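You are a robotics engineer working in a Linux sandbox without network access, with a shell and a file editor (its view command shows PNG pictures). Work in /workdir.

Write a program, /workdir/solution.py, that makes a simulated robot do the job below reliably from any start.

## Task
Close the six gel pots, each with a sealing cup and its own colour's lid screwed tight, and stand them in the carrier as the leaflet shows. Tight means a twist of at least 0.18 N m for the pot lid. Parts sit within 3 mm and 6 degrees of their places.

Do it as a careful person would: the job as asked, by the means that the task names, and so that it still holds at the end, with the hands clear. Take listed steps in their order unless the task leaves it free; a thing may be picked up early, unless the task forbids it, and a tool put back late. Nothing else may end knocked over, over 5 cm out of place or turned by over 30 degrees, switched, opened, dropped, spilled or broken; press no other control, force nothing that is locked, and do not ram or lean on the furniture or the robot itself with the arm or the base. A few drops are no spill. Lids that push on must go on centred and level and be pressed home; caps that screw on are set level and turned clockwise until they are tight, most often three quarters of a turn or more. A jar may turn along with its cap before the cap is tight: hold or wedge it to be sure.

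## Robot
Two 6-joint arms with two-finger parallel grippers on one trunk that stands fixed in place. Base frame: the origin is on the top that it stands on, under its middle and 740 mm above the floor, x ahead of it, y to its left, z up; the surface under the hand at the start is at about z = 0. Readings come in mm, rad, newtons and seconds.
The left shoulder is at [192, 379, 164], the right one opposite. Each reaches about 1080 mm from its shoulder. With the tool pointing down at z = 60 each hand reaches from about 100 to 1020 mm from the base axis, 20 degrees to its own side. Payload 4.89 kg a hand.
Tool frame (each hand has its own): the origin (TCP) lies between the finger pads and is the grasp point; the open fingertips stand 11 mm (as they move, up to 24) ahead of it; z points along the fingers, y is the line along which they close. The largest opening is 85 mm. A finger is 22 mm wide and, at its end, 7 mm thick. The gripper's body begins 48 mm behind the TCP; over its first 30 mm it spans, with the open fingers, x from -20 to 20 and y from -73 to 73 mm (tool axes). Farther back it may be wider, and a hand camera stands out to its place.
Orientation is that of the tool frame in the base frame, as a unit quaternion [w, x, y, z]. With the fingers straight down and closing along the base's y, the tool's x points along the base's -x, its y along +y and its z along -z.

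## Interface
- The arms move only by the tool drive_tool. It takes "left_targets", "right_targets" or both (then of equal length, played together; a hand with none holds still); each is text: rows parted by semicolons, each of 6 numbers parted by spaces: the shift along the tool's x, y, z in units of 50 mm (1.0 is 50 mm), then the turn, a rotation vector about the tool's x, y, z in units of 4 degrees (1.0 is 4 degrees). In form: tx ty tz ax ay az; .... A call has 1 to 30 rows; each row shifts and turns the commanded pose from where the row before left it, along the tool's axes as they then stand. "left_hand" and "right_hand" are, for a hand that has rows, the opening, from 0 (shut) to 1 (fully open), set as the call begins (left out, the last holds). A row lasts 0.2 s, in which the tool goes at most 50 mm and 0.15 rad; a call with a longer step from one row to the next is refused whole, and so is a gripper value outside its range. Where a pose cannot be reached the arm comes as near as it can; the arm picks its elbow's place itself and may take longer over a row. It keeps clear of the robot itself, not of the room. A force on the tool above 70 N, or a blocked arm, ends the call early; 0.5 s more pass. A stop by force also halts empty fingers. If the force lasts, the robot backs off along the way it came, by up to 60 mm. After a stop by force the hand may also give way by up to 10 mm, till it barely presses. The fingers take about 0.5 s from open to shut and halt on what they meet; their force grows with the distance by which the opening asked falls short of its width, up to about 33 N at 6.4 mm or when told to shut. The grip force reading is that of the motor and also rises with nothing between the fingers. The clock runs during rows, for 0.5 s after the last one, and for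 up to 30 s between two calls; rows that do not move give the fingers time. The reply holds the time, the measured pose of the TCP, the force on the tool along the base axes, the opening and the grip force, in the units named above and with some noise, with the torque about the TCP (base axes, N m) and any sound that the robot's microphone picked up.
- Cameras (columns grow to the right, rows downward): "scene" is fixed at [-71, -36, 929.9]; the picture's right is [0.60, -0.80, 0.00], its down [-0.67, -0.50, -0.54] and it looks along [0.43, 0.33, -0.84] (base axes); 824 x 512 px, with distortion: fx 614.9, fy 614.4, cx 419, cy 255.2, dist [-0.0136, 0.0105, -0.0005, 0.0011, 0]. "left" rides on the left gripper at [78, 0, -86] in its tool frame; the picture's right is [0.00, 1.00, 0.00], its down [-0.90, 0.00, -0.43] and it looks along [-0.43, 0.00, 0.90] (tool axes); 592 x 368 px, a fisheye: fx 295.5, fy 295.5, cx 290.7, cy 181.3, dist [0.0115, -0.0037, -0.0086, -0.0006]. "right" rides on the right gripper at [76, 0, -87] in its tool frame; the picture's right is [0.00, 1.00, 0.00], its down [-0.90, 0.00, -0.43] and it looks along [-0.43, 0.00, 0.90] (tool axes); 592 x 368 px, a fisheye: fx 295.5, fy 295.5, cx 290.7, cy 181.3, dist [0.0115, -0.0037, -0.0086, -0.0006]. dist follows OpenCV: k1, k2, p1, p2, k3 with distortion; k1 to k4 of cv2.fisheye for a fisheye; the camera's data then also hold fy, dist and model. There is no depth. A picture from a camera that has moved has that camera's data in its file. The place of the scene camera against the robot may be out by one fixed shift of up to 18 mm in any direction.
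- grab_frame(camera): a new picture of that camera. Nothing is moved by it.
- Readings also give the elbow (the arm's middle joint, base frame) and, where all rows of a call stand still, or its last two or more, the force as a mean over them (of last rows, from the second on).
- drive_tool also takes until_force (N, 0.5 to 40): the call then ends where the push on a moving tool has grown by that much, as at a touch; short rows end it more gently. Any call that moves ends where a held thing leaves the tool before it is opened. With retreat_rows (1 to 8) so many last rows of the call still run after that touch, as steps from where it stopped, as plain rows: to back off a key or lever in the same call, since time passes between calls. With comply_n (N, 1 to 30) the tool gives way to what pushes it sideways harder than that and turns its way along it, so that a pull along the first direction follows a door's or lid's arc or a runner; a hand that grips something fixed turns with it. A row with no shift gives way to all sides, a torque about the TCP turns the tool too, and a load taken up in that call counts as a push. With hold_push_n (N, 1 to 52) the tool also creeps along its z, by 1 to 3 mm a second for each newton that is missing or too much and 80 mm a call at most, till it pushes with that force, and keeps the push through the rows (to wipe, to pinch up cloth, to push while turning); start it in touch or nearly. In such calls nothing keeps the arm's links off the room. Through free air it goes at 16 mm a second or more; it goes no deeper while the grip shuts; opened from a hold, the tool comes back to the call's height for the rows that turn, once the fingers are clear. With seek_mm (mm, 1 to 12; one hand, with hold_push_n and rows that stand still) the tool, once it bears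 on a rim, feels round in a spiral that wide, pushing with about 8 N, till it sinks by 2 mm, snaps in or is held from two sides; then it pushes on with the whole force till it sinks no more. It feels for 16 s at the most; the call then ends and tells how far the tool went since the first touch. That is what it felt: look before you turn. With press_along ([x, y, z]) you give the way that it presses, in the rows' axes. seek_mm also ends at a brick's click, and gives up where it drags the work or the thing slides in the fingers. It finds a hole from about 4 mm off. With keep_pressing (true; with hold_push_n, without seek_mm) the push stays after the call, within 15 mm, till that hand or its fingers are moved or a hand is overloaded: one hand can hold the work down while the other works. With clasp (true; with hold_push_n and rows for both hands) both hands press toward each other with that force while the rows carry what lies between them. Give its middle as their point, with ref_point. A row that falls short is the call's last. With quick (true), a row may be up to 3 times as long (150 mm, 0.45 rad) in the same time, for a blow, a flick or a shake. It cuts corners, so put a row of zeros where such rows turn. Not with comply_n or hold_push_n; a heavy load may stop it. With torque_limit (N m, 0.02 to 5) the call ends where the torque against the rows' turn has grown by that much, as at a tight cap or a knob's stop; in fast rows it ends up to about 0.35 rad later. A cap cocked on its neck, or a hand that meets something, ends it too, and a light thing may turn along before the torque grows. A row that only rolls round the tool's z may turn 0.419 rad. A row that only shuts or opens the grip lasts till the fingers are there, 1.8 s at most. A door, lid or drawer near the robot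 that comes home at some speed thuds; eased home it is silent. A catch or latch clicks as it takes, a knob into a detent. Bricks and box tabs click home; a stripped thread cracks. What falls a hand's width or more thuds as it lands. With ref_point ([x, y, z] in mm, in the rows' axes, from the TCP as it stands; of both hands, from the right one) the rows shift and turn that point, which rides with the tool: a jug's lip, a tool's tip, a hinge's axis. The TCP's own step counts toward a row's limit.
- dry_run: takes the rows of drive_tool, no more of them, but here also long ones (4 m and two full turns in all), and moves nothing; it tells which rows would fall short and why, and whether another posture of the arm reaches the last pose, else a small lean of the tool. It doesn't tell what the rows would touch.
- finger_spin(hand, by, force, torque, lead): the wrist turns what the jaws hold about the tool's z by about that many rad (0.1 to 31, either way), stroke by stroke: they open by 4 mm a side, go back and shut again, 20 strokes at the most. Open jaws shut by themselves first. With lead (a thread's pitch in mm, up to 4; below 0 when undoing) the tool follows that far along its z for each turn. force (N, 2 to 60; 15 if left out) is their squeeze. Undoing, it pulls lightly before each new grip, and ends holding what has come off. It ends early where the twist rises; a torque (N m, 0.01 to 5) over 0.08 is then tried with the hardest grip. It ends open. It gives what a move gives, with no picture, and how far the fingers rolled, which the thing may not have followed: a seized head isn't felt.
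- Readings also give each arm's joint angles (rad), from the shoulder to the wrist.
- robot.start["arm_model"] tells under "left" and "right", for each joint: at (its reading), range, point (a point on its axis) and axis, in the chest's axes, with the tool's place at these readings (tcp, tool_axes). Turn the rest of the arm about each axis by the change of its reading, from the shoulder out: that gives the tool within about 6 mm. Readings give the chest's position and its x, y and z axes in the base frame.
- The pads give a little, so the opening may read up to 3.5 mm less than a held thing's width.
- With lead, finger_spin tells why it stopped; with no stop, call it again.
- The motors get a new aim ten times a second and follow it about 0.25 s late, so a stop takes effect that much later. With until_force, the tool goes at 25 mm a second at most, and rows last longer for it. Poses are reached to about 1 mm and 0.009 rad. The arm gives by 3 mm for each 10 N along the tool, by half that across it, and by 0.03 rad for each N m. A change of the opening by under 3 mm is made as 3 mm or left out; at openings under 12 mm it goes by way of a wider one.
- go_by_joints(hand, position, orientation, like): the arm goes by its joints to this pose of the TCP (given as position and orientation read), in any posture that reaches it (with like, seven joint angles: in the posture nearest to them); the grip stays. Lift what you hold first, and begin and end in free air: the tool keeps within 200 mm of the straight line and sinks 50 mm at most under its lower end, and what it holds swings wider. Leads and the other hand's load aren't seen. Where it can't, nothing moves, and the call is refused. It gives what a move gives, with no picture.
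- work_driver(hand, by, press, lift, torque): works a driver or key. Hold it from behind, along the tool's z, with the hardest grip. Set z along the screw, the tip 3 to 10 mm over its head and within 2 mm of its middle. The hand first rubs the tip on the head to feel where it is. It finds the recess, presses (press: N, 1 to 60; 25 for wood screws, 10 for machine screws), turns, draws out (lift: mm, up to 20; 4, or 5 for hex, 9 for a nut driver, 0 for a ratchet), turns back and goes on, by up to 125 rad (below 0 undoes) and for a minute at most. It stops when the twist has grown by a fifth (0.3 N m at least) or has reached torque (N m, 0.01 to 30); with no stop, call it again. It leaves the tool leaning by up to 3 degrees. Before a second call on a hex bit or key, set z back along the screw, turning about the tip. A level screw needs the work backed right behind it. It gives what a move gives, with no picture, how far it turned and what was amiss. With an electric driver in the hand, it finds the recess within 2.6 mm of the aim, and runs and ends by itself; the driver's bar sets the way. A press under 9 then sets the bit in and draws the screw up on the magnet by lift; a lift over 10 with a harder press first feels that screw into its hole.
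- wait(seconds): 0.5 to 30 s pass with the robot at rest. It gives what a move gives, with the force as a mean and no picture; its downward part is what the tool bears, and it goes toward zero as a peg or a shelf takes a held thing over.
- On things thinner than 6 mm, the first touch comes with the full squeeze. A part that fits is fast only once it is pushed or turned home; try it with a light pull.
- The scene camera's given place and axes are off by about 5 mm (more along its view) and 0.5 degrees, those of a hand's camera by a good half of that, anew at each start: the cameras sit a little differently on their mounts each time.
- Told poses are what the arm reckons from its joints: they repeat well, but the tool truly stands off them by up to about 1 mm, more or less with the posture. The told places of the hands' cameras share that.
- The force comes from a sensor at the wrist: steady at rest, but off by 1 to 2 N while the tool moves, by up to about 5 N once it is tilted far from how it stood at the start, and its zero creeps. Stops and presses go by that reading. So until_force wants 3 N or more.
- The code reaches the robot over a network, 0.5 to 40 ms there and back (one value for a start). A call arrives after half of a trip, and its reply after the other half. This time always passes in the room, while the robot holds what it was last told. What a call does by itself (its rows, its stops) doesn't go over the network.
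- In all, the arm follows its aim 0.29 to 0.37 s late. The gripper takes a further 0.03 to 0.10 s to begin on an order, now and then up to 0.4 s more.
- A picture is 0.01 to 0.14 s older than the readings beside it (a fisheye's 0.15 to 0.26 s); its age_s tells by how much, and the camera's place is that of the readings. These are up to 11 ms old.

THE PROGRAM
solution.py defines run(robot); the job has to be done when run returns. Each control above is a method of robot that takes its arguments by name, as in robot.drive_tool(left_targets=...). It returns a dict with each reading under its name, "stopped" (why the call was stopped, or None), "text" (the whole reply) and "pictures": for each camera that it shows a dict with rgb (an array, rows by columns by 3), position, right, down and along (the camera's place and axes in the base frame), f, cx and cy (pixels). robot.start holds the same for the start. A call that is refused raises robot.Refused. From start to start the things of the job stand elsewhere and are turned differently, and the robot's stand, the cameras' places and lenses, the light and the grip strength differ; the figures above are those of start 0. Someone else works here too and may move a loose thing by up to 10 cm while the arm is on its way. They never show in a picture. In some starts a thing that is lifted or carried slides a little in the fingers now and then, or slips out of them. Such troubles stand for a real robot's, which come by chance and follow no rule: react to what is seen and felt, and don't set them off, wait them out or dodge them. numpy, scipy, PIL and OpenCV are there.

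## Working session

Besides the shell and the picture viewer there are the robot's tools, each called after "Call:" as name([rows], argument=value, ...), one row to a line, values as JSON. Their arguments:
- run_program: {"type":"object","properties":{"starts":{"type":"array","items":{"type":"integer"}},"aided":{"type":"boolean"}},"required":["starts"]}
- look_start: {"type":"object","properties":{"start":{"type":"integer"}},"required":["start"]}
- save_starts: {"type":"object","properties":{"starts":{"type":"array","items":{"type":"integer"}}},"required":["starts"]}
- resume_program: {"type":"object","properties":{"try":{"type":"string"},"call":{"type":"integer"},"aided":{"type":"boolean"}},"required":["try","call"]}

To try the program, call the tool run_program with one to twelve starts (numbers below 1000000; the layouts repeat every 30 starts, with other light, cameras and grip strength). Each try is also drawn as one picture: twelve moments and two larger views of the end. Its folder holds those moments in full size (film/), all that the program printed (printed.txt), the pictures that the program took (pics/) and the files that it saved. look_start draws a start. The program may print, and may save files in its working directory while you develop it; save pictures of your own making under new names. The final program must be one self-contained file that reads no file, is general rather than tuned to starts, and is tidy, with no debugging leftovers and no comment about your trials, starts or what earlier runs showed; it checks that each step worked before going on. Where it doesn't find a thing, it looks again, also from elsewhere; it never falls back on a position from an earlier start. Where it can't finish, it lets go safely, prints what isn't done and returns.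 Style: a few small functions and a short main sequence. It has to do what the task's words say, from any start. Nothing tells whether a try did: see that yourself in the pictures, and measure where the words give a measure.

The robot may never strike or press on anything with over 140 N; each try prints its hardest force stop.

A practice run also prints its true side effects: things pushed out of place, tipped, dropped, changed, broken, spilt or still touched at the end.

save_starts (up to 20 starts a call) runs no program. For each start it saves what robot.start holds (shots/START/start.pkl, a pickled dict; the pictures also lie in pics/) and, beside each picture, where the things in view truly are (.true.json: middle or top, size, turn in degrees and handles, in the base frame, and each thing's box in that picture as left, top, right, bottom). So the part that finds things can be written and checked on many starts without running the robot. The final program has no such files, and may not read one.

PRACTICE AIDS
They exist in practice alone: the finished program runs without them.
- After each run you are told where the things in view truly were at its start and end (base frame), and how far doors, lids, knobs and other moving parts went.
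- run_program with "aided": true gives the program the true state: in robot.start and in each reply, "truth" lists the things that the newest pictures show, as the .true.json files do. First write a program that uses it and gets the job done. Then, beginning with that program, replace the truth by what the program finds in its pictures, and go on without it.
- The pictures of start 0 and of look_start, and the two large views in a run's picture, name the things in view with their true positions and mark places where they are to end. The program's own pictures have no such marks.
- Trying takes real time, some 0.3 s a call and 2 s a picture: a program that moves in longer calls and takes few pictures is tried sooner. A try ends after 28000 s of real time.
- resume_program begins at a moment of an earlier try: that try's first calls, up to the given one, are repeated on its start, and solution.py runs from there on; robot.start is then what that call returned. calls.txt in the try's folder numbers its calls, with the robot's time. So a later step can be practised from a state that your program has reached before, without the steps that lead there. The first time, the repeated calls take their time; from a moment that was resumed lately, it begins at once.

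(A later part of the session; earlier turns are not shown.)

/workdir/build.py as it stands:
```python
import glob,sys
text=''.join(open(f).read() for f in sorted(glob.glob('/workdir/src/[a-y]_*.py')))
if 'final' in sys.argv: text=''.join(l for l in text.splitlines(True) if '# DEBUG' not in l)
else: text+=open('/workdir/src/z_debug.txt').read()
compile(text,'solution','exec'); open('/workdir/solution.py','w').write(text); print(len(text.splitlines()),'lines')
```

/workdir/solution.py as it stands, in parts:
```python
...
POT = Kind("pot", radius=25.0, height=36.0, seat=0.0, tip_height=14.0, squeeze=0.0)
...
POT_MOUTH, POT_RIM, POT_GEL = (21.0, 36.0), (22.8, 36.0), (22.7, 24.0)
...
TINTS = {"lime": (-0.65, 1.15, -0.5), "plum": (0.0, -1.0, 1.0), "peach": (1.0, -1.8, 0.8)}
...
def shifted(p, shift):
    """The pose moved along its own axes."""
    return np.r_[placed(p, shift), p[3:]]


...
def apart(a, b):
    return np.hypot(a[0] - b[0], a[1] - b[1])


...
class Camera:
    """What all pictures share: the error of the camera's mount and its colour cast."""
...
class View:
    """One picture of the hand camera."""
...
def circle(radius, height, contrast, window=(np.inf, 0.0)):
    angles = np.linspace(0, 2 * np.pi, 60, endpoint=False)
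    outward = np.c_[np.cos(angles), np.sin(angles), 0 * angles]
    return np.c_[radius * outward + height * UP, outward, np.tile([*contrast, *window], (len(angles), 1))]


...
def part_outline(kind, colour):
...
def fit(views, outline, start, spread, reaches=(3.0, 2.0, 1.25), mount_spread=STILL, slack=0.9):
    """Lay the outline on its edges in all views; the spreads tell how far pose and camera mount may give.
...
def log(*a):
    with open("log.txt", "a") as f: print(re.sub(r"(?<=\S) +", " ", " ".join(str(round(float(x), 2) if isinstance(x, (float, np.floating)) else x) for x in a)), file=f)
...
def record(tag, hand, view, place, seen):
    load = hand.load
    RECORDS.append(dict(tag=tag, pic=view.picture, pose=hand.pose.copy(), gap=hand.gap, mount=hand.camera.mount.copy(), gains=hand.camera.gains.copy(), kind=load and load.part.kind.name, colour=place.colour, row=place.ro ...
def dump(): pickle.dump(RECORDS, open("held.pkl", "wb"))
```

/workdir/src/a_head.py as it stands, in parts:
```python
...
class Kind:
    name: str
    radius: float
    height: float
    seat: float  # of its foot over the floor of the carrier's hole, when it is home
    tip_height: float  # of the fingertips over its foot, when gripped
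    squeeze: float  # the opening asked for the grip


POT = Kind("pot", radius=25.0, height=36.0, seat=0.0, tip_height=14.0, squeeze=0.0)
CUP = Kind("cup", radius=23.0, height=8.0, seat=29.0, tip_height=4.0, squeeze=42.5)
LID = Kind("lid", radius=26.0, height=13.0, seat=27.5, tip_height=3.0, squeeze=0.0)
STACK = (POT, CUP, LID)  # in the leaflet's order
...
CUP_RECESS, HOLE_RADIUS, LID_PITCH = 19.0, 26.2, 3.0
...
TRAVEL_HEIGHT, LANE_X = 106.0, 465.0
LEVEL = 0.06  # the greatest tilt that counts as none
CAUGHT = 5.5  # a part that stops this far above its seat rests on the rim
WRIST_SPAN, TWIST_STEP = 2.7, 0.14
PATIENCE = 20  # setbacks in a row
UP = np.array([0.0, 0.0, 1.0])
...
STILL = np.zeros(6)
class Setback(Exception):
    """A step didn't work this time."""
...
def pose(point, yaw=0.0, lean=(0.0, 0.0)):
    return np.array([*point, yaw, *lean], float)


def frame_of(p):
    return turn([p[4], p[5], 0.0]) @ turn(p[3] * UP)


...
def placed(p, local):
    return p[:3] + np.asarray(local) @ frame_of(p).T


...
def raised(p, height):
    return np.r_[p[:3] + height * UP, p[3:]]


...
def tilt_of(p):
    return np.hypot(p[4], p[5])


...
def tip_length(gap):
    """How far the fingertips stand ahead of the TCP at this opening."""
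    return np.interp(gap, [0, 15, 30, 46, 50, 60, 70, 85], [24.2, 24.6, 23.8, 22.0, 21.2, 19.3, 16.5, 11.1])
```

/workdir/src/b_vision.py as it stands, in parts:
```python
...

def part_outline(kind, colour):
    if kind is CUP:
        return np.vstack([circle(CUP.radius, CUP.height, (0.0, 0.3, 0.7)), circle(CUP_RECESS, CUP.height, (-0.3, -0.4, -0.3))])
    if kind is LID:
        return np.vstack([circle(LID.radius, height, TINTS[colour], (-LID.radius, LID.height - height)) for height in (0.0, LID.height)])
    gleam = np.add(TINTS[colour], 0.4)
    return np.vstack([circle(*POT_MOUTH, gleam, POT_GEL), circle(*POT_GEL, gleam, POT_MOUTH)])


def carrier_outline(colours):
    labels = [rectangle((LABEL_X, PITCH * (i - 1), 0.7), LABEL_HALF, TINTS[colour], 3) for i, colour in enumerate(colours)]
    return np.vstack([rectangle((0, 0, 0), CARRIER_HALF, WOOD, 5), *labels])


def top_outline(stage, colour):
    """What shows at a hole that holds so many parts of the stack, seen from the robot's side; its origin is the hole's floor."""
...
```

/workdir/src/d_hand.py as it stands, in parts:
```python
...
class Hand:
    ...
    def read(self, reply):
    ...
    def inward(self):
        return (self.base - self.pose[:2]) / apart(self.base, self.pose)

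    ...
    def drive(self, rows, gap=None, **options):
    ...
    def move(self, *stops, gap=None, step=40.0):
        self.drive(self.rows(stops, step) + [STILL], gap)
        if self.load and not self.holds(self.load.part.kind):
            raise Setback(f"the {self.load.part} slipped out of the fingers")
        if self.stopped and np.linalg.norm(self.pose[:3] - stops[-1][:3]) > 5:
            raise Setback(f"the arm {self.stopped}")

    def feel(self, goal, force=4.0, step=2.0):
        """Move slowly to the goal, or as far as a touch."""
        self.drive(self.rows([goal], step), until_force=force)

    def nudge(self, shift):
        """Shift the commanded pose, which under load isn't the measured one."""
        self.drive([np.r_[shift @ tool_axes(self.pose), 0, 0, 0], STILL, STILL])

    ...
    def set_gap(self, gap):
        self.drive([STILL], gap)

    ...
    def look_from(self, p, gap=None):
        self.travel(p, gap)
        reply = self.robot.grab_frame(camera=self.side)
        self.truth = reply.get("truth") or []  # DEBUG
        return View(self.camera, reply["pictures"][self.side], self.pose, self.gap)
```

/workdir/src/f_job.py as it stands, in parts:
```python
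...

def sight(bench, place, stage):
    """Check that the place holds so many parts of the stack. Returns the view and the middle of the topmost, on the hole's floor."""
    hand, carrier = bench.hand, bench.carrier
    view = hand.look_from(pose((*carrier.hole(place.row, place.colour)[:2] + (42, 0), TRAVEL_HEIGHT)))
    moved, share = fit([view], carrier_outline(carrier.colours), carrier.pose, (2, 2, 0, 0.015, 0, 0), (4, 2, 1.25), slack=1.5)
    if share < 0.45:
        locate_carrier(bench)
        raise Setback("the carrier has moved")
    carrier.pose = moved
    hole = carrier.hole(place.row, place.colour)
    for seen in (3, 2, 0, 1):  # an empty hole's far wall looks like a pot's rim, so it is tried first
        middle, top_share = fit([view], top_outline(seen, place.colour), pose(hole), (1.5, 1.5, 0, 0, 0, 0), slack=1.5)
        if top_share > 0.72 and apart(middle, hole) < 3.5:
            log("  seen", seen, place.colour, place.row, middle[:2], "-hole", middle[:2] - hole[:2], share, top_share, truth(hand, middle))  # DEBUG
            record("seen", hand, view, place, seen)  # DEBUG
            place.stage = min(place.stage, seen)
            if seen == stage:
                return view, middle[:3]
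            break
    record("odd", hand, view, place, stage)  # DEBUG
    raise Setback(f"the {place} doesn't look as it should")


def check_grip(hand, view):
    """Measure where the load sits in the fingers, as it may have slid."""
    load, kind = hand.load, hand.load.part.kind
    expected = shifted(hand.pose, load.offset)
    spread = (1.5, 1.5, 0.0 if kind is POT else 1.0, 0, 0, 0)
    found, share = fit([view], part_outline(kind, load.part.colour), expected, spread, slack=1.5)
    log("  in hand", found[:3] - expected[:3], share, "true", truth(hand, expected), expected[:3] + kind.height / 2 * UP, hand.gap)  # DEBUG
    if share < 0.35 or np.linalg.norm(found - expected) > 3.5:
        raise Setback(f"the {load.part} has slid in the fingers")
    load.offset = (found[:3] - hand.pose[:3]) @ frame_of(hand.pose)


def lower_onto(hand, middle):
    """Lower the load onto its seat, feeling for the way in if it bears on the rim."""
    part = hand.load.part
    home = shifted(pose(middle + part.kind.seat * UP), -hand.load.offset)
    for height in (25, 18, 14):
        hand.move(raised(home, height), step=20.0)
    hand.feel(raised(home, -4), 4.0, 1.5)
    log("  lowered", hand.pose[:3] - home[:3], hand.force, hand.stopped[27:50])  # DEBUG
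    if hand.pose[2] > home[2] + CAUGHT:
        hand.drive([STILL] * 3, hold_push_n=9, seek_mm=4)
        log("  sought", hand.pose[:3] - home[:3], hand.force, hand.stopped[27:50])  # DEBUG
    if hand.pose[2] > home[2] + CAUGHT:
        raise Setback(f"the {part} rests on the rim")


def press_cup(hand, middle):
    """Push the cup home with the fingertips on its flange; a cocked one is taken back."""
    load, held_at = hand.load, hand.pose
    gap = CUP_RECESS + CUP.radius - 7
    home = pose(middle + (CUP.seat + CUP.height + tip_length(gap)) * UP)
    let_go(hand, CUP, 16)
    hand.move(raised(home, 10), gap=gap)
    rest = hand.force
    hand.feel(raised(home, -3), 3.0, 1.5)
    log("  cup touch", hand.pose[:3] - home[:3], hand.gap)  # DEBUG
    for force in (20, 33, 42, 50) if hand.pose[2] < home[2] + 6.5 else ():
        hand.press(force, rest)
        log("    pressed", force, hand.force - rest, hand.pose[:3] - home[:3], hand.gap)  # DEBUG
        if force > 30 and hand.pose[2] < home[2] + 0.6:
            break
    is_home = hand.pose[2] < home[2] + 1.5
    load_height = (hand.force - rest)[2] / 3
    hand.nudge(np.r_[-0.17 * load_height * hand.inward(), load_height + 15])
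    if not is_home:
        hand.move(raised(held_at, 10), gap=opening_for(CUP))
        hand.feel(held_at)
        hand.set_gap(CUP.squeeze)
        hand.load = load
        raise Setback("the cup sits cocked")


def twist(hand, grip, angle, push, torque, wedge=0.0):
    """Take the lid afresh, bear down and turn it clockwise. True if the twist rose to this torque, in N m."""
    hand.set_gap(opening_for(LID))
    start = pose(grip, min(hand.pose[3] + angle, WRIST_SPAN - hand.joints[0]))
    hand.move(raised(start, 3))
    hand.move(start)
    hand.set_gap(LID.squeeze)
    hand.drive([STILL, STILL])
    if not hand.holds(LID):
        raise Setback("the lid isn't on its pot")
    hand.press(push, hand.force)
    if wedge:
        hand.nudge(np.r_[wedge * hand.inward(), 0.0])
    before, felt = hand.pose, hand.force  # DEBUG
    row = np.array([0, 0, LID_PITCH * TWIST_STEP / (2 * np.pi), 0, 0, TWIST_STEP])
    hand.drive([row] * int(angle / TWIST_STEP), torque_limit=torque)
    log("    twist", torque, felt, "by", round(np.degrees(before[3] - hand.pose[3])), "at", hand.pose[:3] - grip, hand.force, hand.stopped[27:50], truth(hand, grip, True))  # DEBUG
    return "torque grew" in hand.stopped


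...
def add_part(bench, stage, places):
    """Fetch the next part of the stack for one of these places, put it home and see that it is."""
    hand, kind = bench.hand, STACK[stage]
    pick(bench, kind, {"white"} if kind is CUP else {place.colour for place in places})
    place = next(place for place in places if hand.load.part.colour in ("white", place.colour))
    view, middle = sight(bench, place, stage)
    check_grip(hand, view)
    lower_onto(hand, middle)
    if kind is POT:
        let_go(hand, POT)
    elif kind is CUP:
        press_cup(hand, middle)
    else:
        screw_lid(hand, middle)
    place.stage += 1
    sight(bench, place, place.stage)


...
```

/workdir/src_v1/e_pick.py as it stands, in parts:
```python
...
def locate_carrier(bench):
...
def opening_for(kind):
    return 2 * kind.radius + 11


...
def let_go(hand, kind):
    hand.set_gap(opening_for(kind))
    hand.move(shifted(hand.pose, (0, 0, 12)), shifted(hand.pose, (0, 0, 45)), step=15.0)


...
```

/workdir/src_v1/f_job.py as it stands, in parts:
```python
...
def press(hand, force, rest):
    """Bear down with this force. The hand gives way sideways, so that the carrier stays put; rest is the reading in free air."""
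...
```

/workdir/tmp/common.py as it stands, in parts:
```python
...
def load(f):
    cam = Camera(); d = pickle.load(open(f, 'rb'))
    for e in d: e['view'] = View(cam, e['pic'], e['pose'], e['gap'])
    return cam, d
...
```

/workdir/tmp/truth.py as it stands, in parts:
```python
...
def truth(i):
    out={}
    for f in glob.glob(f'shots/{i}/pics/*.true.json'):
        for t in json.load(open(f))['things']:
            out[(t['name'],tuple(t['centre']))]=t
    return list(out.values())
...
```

View /workdir/tmp/a.png

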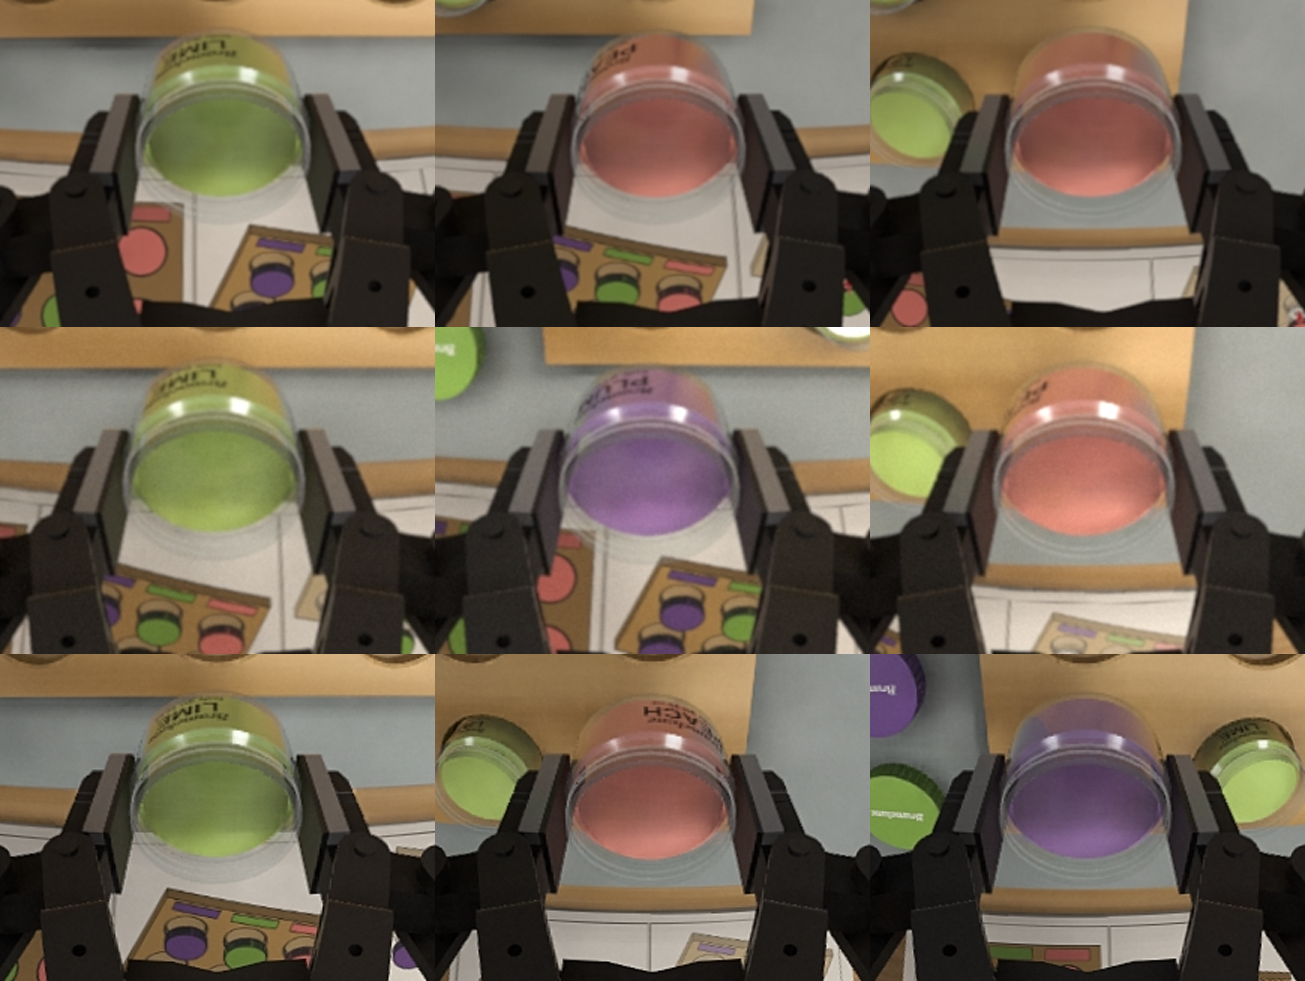

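```bash
cd /workdir && cat > tmp/inhand.py <<'EOF'
import sys,glob,pickle,numpy as np
sys.path.insert(0,'/workdir')
from solution import *
np.set_printoptions(precision=2,suppress=True,linewidth=200)
def far(o,x=-2): return o[o[:,0]>x]
def outl(k,c):
    T=np.array(TINTS[c])
    return {'cur':part_outline(POT,c),'gelfar':far(circle(*POT_GEL,T)),'gelwin':circle(*POT_GEL,T,POT_MOUTH),'gelall':circle(*POT_GEL,T),'gelfar5':far(circle(*POT_GEL,T),5),
     'both':np.vstack([circle(*POT_MOUTH, T, POT_GEL), circle(*POT_GEL, T, POT_MOUTH)])}[k]
keys=['cur','gelfar','gelwin','gelall','gelfar5','both']
out={k:[] for k in keys}
for d in sorted(glob.glob('runs/022_*')):
    R=pickle.load(open(d+'/held.pkl','rb'))
    bias=np.mean([float(l.split('[')[1].split()[1]) for l in open(d+'/log.txt') if 'in hand' in l and 'cup[' in l])
    for r in R:
        if r['kind']!='pot': continue
        cam=Camera(); cam.mount=r['mount']; cam.gains=r['gains']
        v=View(cam,r['pic'],r['pose'],r['gap'])
        exp=shifted(r['pose'],r['offset'])
        t=[np.array(t['centre']) for t in r['truth'] if 'centre' in t and 'gel pot' in t['name'] and apart(t['centre'],exp)<15 and t['centre'][2]>60]
        if not t: continue
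        t=t[0]-(0,0,18)
        for k in keys:
            f,sh=fit([v],outl(k,r['colour']),exp,(0,1.5,3,0,0,0),(4,3,2,1.25),slack=1.5)
            out[k].append([f[1]-exp[1]-bias,f[2]-t[2],sh])
for k,v in out.items(): print(k,np.mean(v,0),np.std(v,0),np.abs(v).max(0),np.min(v,0)[2])
EOF
python tmp/inhand.py
```

```text
cur [0.13 0.65 0.75] [0.59 0.9  0.13] [1.83 2.95 0.97] 0.46153846153846156
gelfar [-0.03  0.86  0.73] [0.16 0.57 0.01] [0.43 1.99 0.77] 0.7
gelwin [-0.03  0.86  0.73] [0.16 0.57 0.01] [0.43 1.99 0.77] 0.7
gelall [-0.06  0.69  0.54] [0.22 0.59 0.02] [0.69 1.89 0.61] 0.47619047619047616
gelfar5 [-0.03  0.86  0.73] [0.16 0.57 0.01] [0.43 1.99 0.77] 0.7
both [-0.03  0.65  0.95] [0.2  0.66 0.09] [0.55 2.02 1.  ] 0.5789473684210527
```

```bash
cd /workdir && cp -r src src_v2 && python - <<'EOF'
import re
def sub(f,a,b):
    s=open(f).read(); assert s.count(a)==1,(f,a,s.count(a)); open(f,'w').write(s.replace(a,b))
A='src/a_head.py'; B='src/b_vision.py'; F='src/f_job.py'
sub(A,'''    seat: float  # of its foot over the floor of the carrier's hole, when it is home
''','''    seat: float  # of its foot over the floor of the carrier's hole, when it is home
    caught: float  # if it stops higher than this over its seat, it rests on the rim
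''')
sub(A,'seat=0.0, tip','seat=0.0, caught=5.5, tip')
sub(A,'seat=29.0, tip','seat=29.0, caught=6.7, tip')
sub(A,'seat=27.5, tip','seat=27.5, caught=5.8, tip')
sub(A,'''CAUGHT = 5.5  # a part that stops this far above its seat rests on the rim
''','')
sub(B,'def part_outline(kind, colour):','def part_outline(kind, colour, gleam=0.4):')
sub(B,'''    gleam = np.add(TINTS[colour], 0.4)
    return np.vstack([circle(*POT_MOUTH, gleam, POT_GEL), circle(*POT_GEL, gleam, POT_MOUTH)])''',
'''    contrast = np.add(TINTS[colour], gleam)
    return np.vstack([circle(*POT_MOUTH, contrast, POT_GEL), circle(*POT_GEL, contrast, POT_MOUTH)])''')
s=open(F).read()
i=s.index('def sight('); j=s.index('def twist(')
s=s[:i]+'''def check_grip(hand, view):
    """Measure how the load has slid in the fingers. As they centre it, a sideways shift is the camera's own."""
    load, kind = hand.load, hand.load.part.kind
    expected = shifted(hand.pose, load.offset)
    spread = (0.0 if kind is POT else 1.5, 1.5, 2.0, 0, 0, 0)
    found, share = fit([view], part_outline(kind, load.part.colour, gleam=0.0), expected, spread, (4, 3, 2, 1.25), slack=1.5)
    slide = (found - expected)[:3] @ frame_of(hand.pose)
    log("  in hand", slide, share, "true", truth(hand, expected), expected[:3] + kind.height / 2 * UP, hand.gap)  # DEBUG
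    if share < 0.45 or np.any(np.abs(slide) > (3.5, 3.5, 7.0)):
        record("slid", hand, view, None, None)  # DEBUG
        raise Setback(f"the {load.part} has slid in the fingers")
    load.offset += slide * (1, 0, 1)
    hand.camera.mount[0] -= slide[1]


def look_at(bench, place):
    """A view of the place, which also tells how the load sits in the fingers and where the carrier stands by now."""
    hand, carrier = bench.hand, bench.carrier
    view = hand.look_from(pose((*carrier.hole(place.row, place.colour)[:2] + (42, 0), TRAVEL_HEIGHT)))
    if hand.load:
        check_grip(hand, view)
    moved, share = fit([view], carrier_outline(carrier.colours), carrier.pose, (2, 2, 0, 0.015, 0, 0), (4, 2, 1.25), slack=1.5)
    if share < 0.45:
        locate_carrier(bench)
        raise Setback("the carrier has moved")
    carrier.pose = moved
    return view


def sight(bench, place, stage):
    """Check that the place holds so many parts of the stack. Returns the middle of the topmost, on the hole's floor."""
    view = look_at(bench, place)
    hole = bench.carrier.hole(place.row, place.colour)
    for seen in (3, 2, 0, 1):  # an empty hole's far wall looks like a pot's rim, so it is tried first
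        middle, share = fit([view], top_outline(seen, place.colour), pose(hole), (1.5, 1.5, 0, 0, 0, 0), slack=1.5)
        if share > 0.72 and apart(middle, hole) < 3.5:
            log("  seen", seen, place.colour, place.row, middle[:2], "-hole", middle[:2] - hole[:2], share, truth(bench.hand, middle))  # DEBUG
            record("seen", bench.hand, view, place, seen)  # DEBUG
            place.stage = min(place.stage, seen)
            if seen == stage:
                return middle[:3]
            break
    record("odd", bench.hand, view, place, stage)  # DEBUG
    raise Setback(f"the {place} doesn't look as it should")


def lower_onto(hand, middle):
    """Lower the load onto its seat. A pot or lid that bears on the rim feels for the way in; a cup would jam."""
    part, kind = hand.load.part, hand.load.part.kind
    home = shifted(pose(middle + kind.seat * UP), -hand.load.offset)
    for height in (25, 18, 14):
        hand.move(raised(home, height), step=20.0)
    hand.feel(raised(home, -4), 4.0, 1.5)
    log("  lowered", hand.pose[:3] - home[:3], hand.force, hand.stopped[27:50])  # DEBUG
    if hand.pose[2] > home[2] + kind.caught and kind is not CUP:
        hand.drive([STILL] * 3, hold_push_n=9, seek_mm=4)
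        log("  sought", hand.pose[:3] - home[:3], hand.force, hand.stopped[27:50])  # DEBUG
    if hand.pose[2] > home[2] + kind.caught:
        raise Setback(f"the {part} rests on the rim")


def press_cup(hand, middle):
    """Push the cup home with the fingertips on its flange, unless it stands too high to have entered the pot."""
    gap = CUP_RECESS + CUP.radius - 7
    home = pose(middle + (CUP.seat + CUP.height + tip_length(gap)) * UP)
    hand.move(raised(home, 18), gap=gap)
    hand.move(raised(home, 10))
    rest = hand.force
    hand.feel(raised(home, -3), 3.0, 1.5)
    log("  cup touch", hand.pose[:3] - home[:3], hand.gap)  # DEBUG
    for force in (20, 33, 42, 50) if hand.pose[2] < home[2] + CUP.caught + 0.5 else ():
        hand.press(force, rest)
        log("    pressed", force, hand.force - rest, hand.pose[:3] - home[:3], hand.gap)  # DEBUG
        if force > 30 and hand.pose[2] < home[2] + 0.9:
            break
    bend = (hand.force - rest)[2] / 3
    hand.nudge(np.r_[-0.17 * bend * hand.inward(), bend + 15])


def seat_cup(bench, place, middle):
    """Press the cup till it is seen to sit level and home; one that stays cocked is taken back."""
    hand, load = bench.hand, bench.hand.load
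    let_go(hand, CUP, 20)
    for _ in range(3):
        press_cup(hand, middle)
        home = pose(middle + CUP.seat * UP)
        cup, share = fit([look_at(bench, place)], part_outline(CUP, "white"), home, (3, 3, 3, 0, 0.1, 0.1), (5, 3, 2, 1.25))
        log("  cup at", cup[:3] - home[:3], np.degrees(cup[4:]), share, truth(hand, middle))  # DEBUG
        if share > 0.8 and tilt_of(cup) < 0.04 and cup[2] < home[2] + 0.9:
            return
        if share > 0.6:
            middle = np.r_[placed(cup, CUP.height * UP)[:2], middle[2]]
    grip = pose(middle + (CUP.seat + CUP.height - 1 + tip_length(2 * CUP.radius)) * UP)
    hand.move(raised(grip, 20), gap=opening_for(CUP))
    hand.feel(grip)
    hand.set_gap(CUP.squeeze)
    hand.load = load
    raise Setback("the cup sits cocked")


'''+s[j:]
open(F,'w').write(s)
sub(F,'''    view, middle = sight(bench, place, stage)
    check_grip(hand, view)
''','''    middle = sight(bench, place, stage)
''')
sub(F,"        press_cup(hand, middle)\n    else:","        seat_cup(bench, place, middle)\n    else:")
sub('src/z_debug.txt','colour=place.colour, row=place.row','colour=place and place.colour, row=place and place.row')
EOF
python build.py
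```

```text
973 lines
```

```bash
cd /workdir && sed -i 's/CUP.seat + CUP.height - 1 + tip_length(2 \* CUP.radius)/CUP.seat + CUP.height + tip_length(2 * CUP.radius)/' src/f_job.py && python build.py
```

```text
973 lines
```

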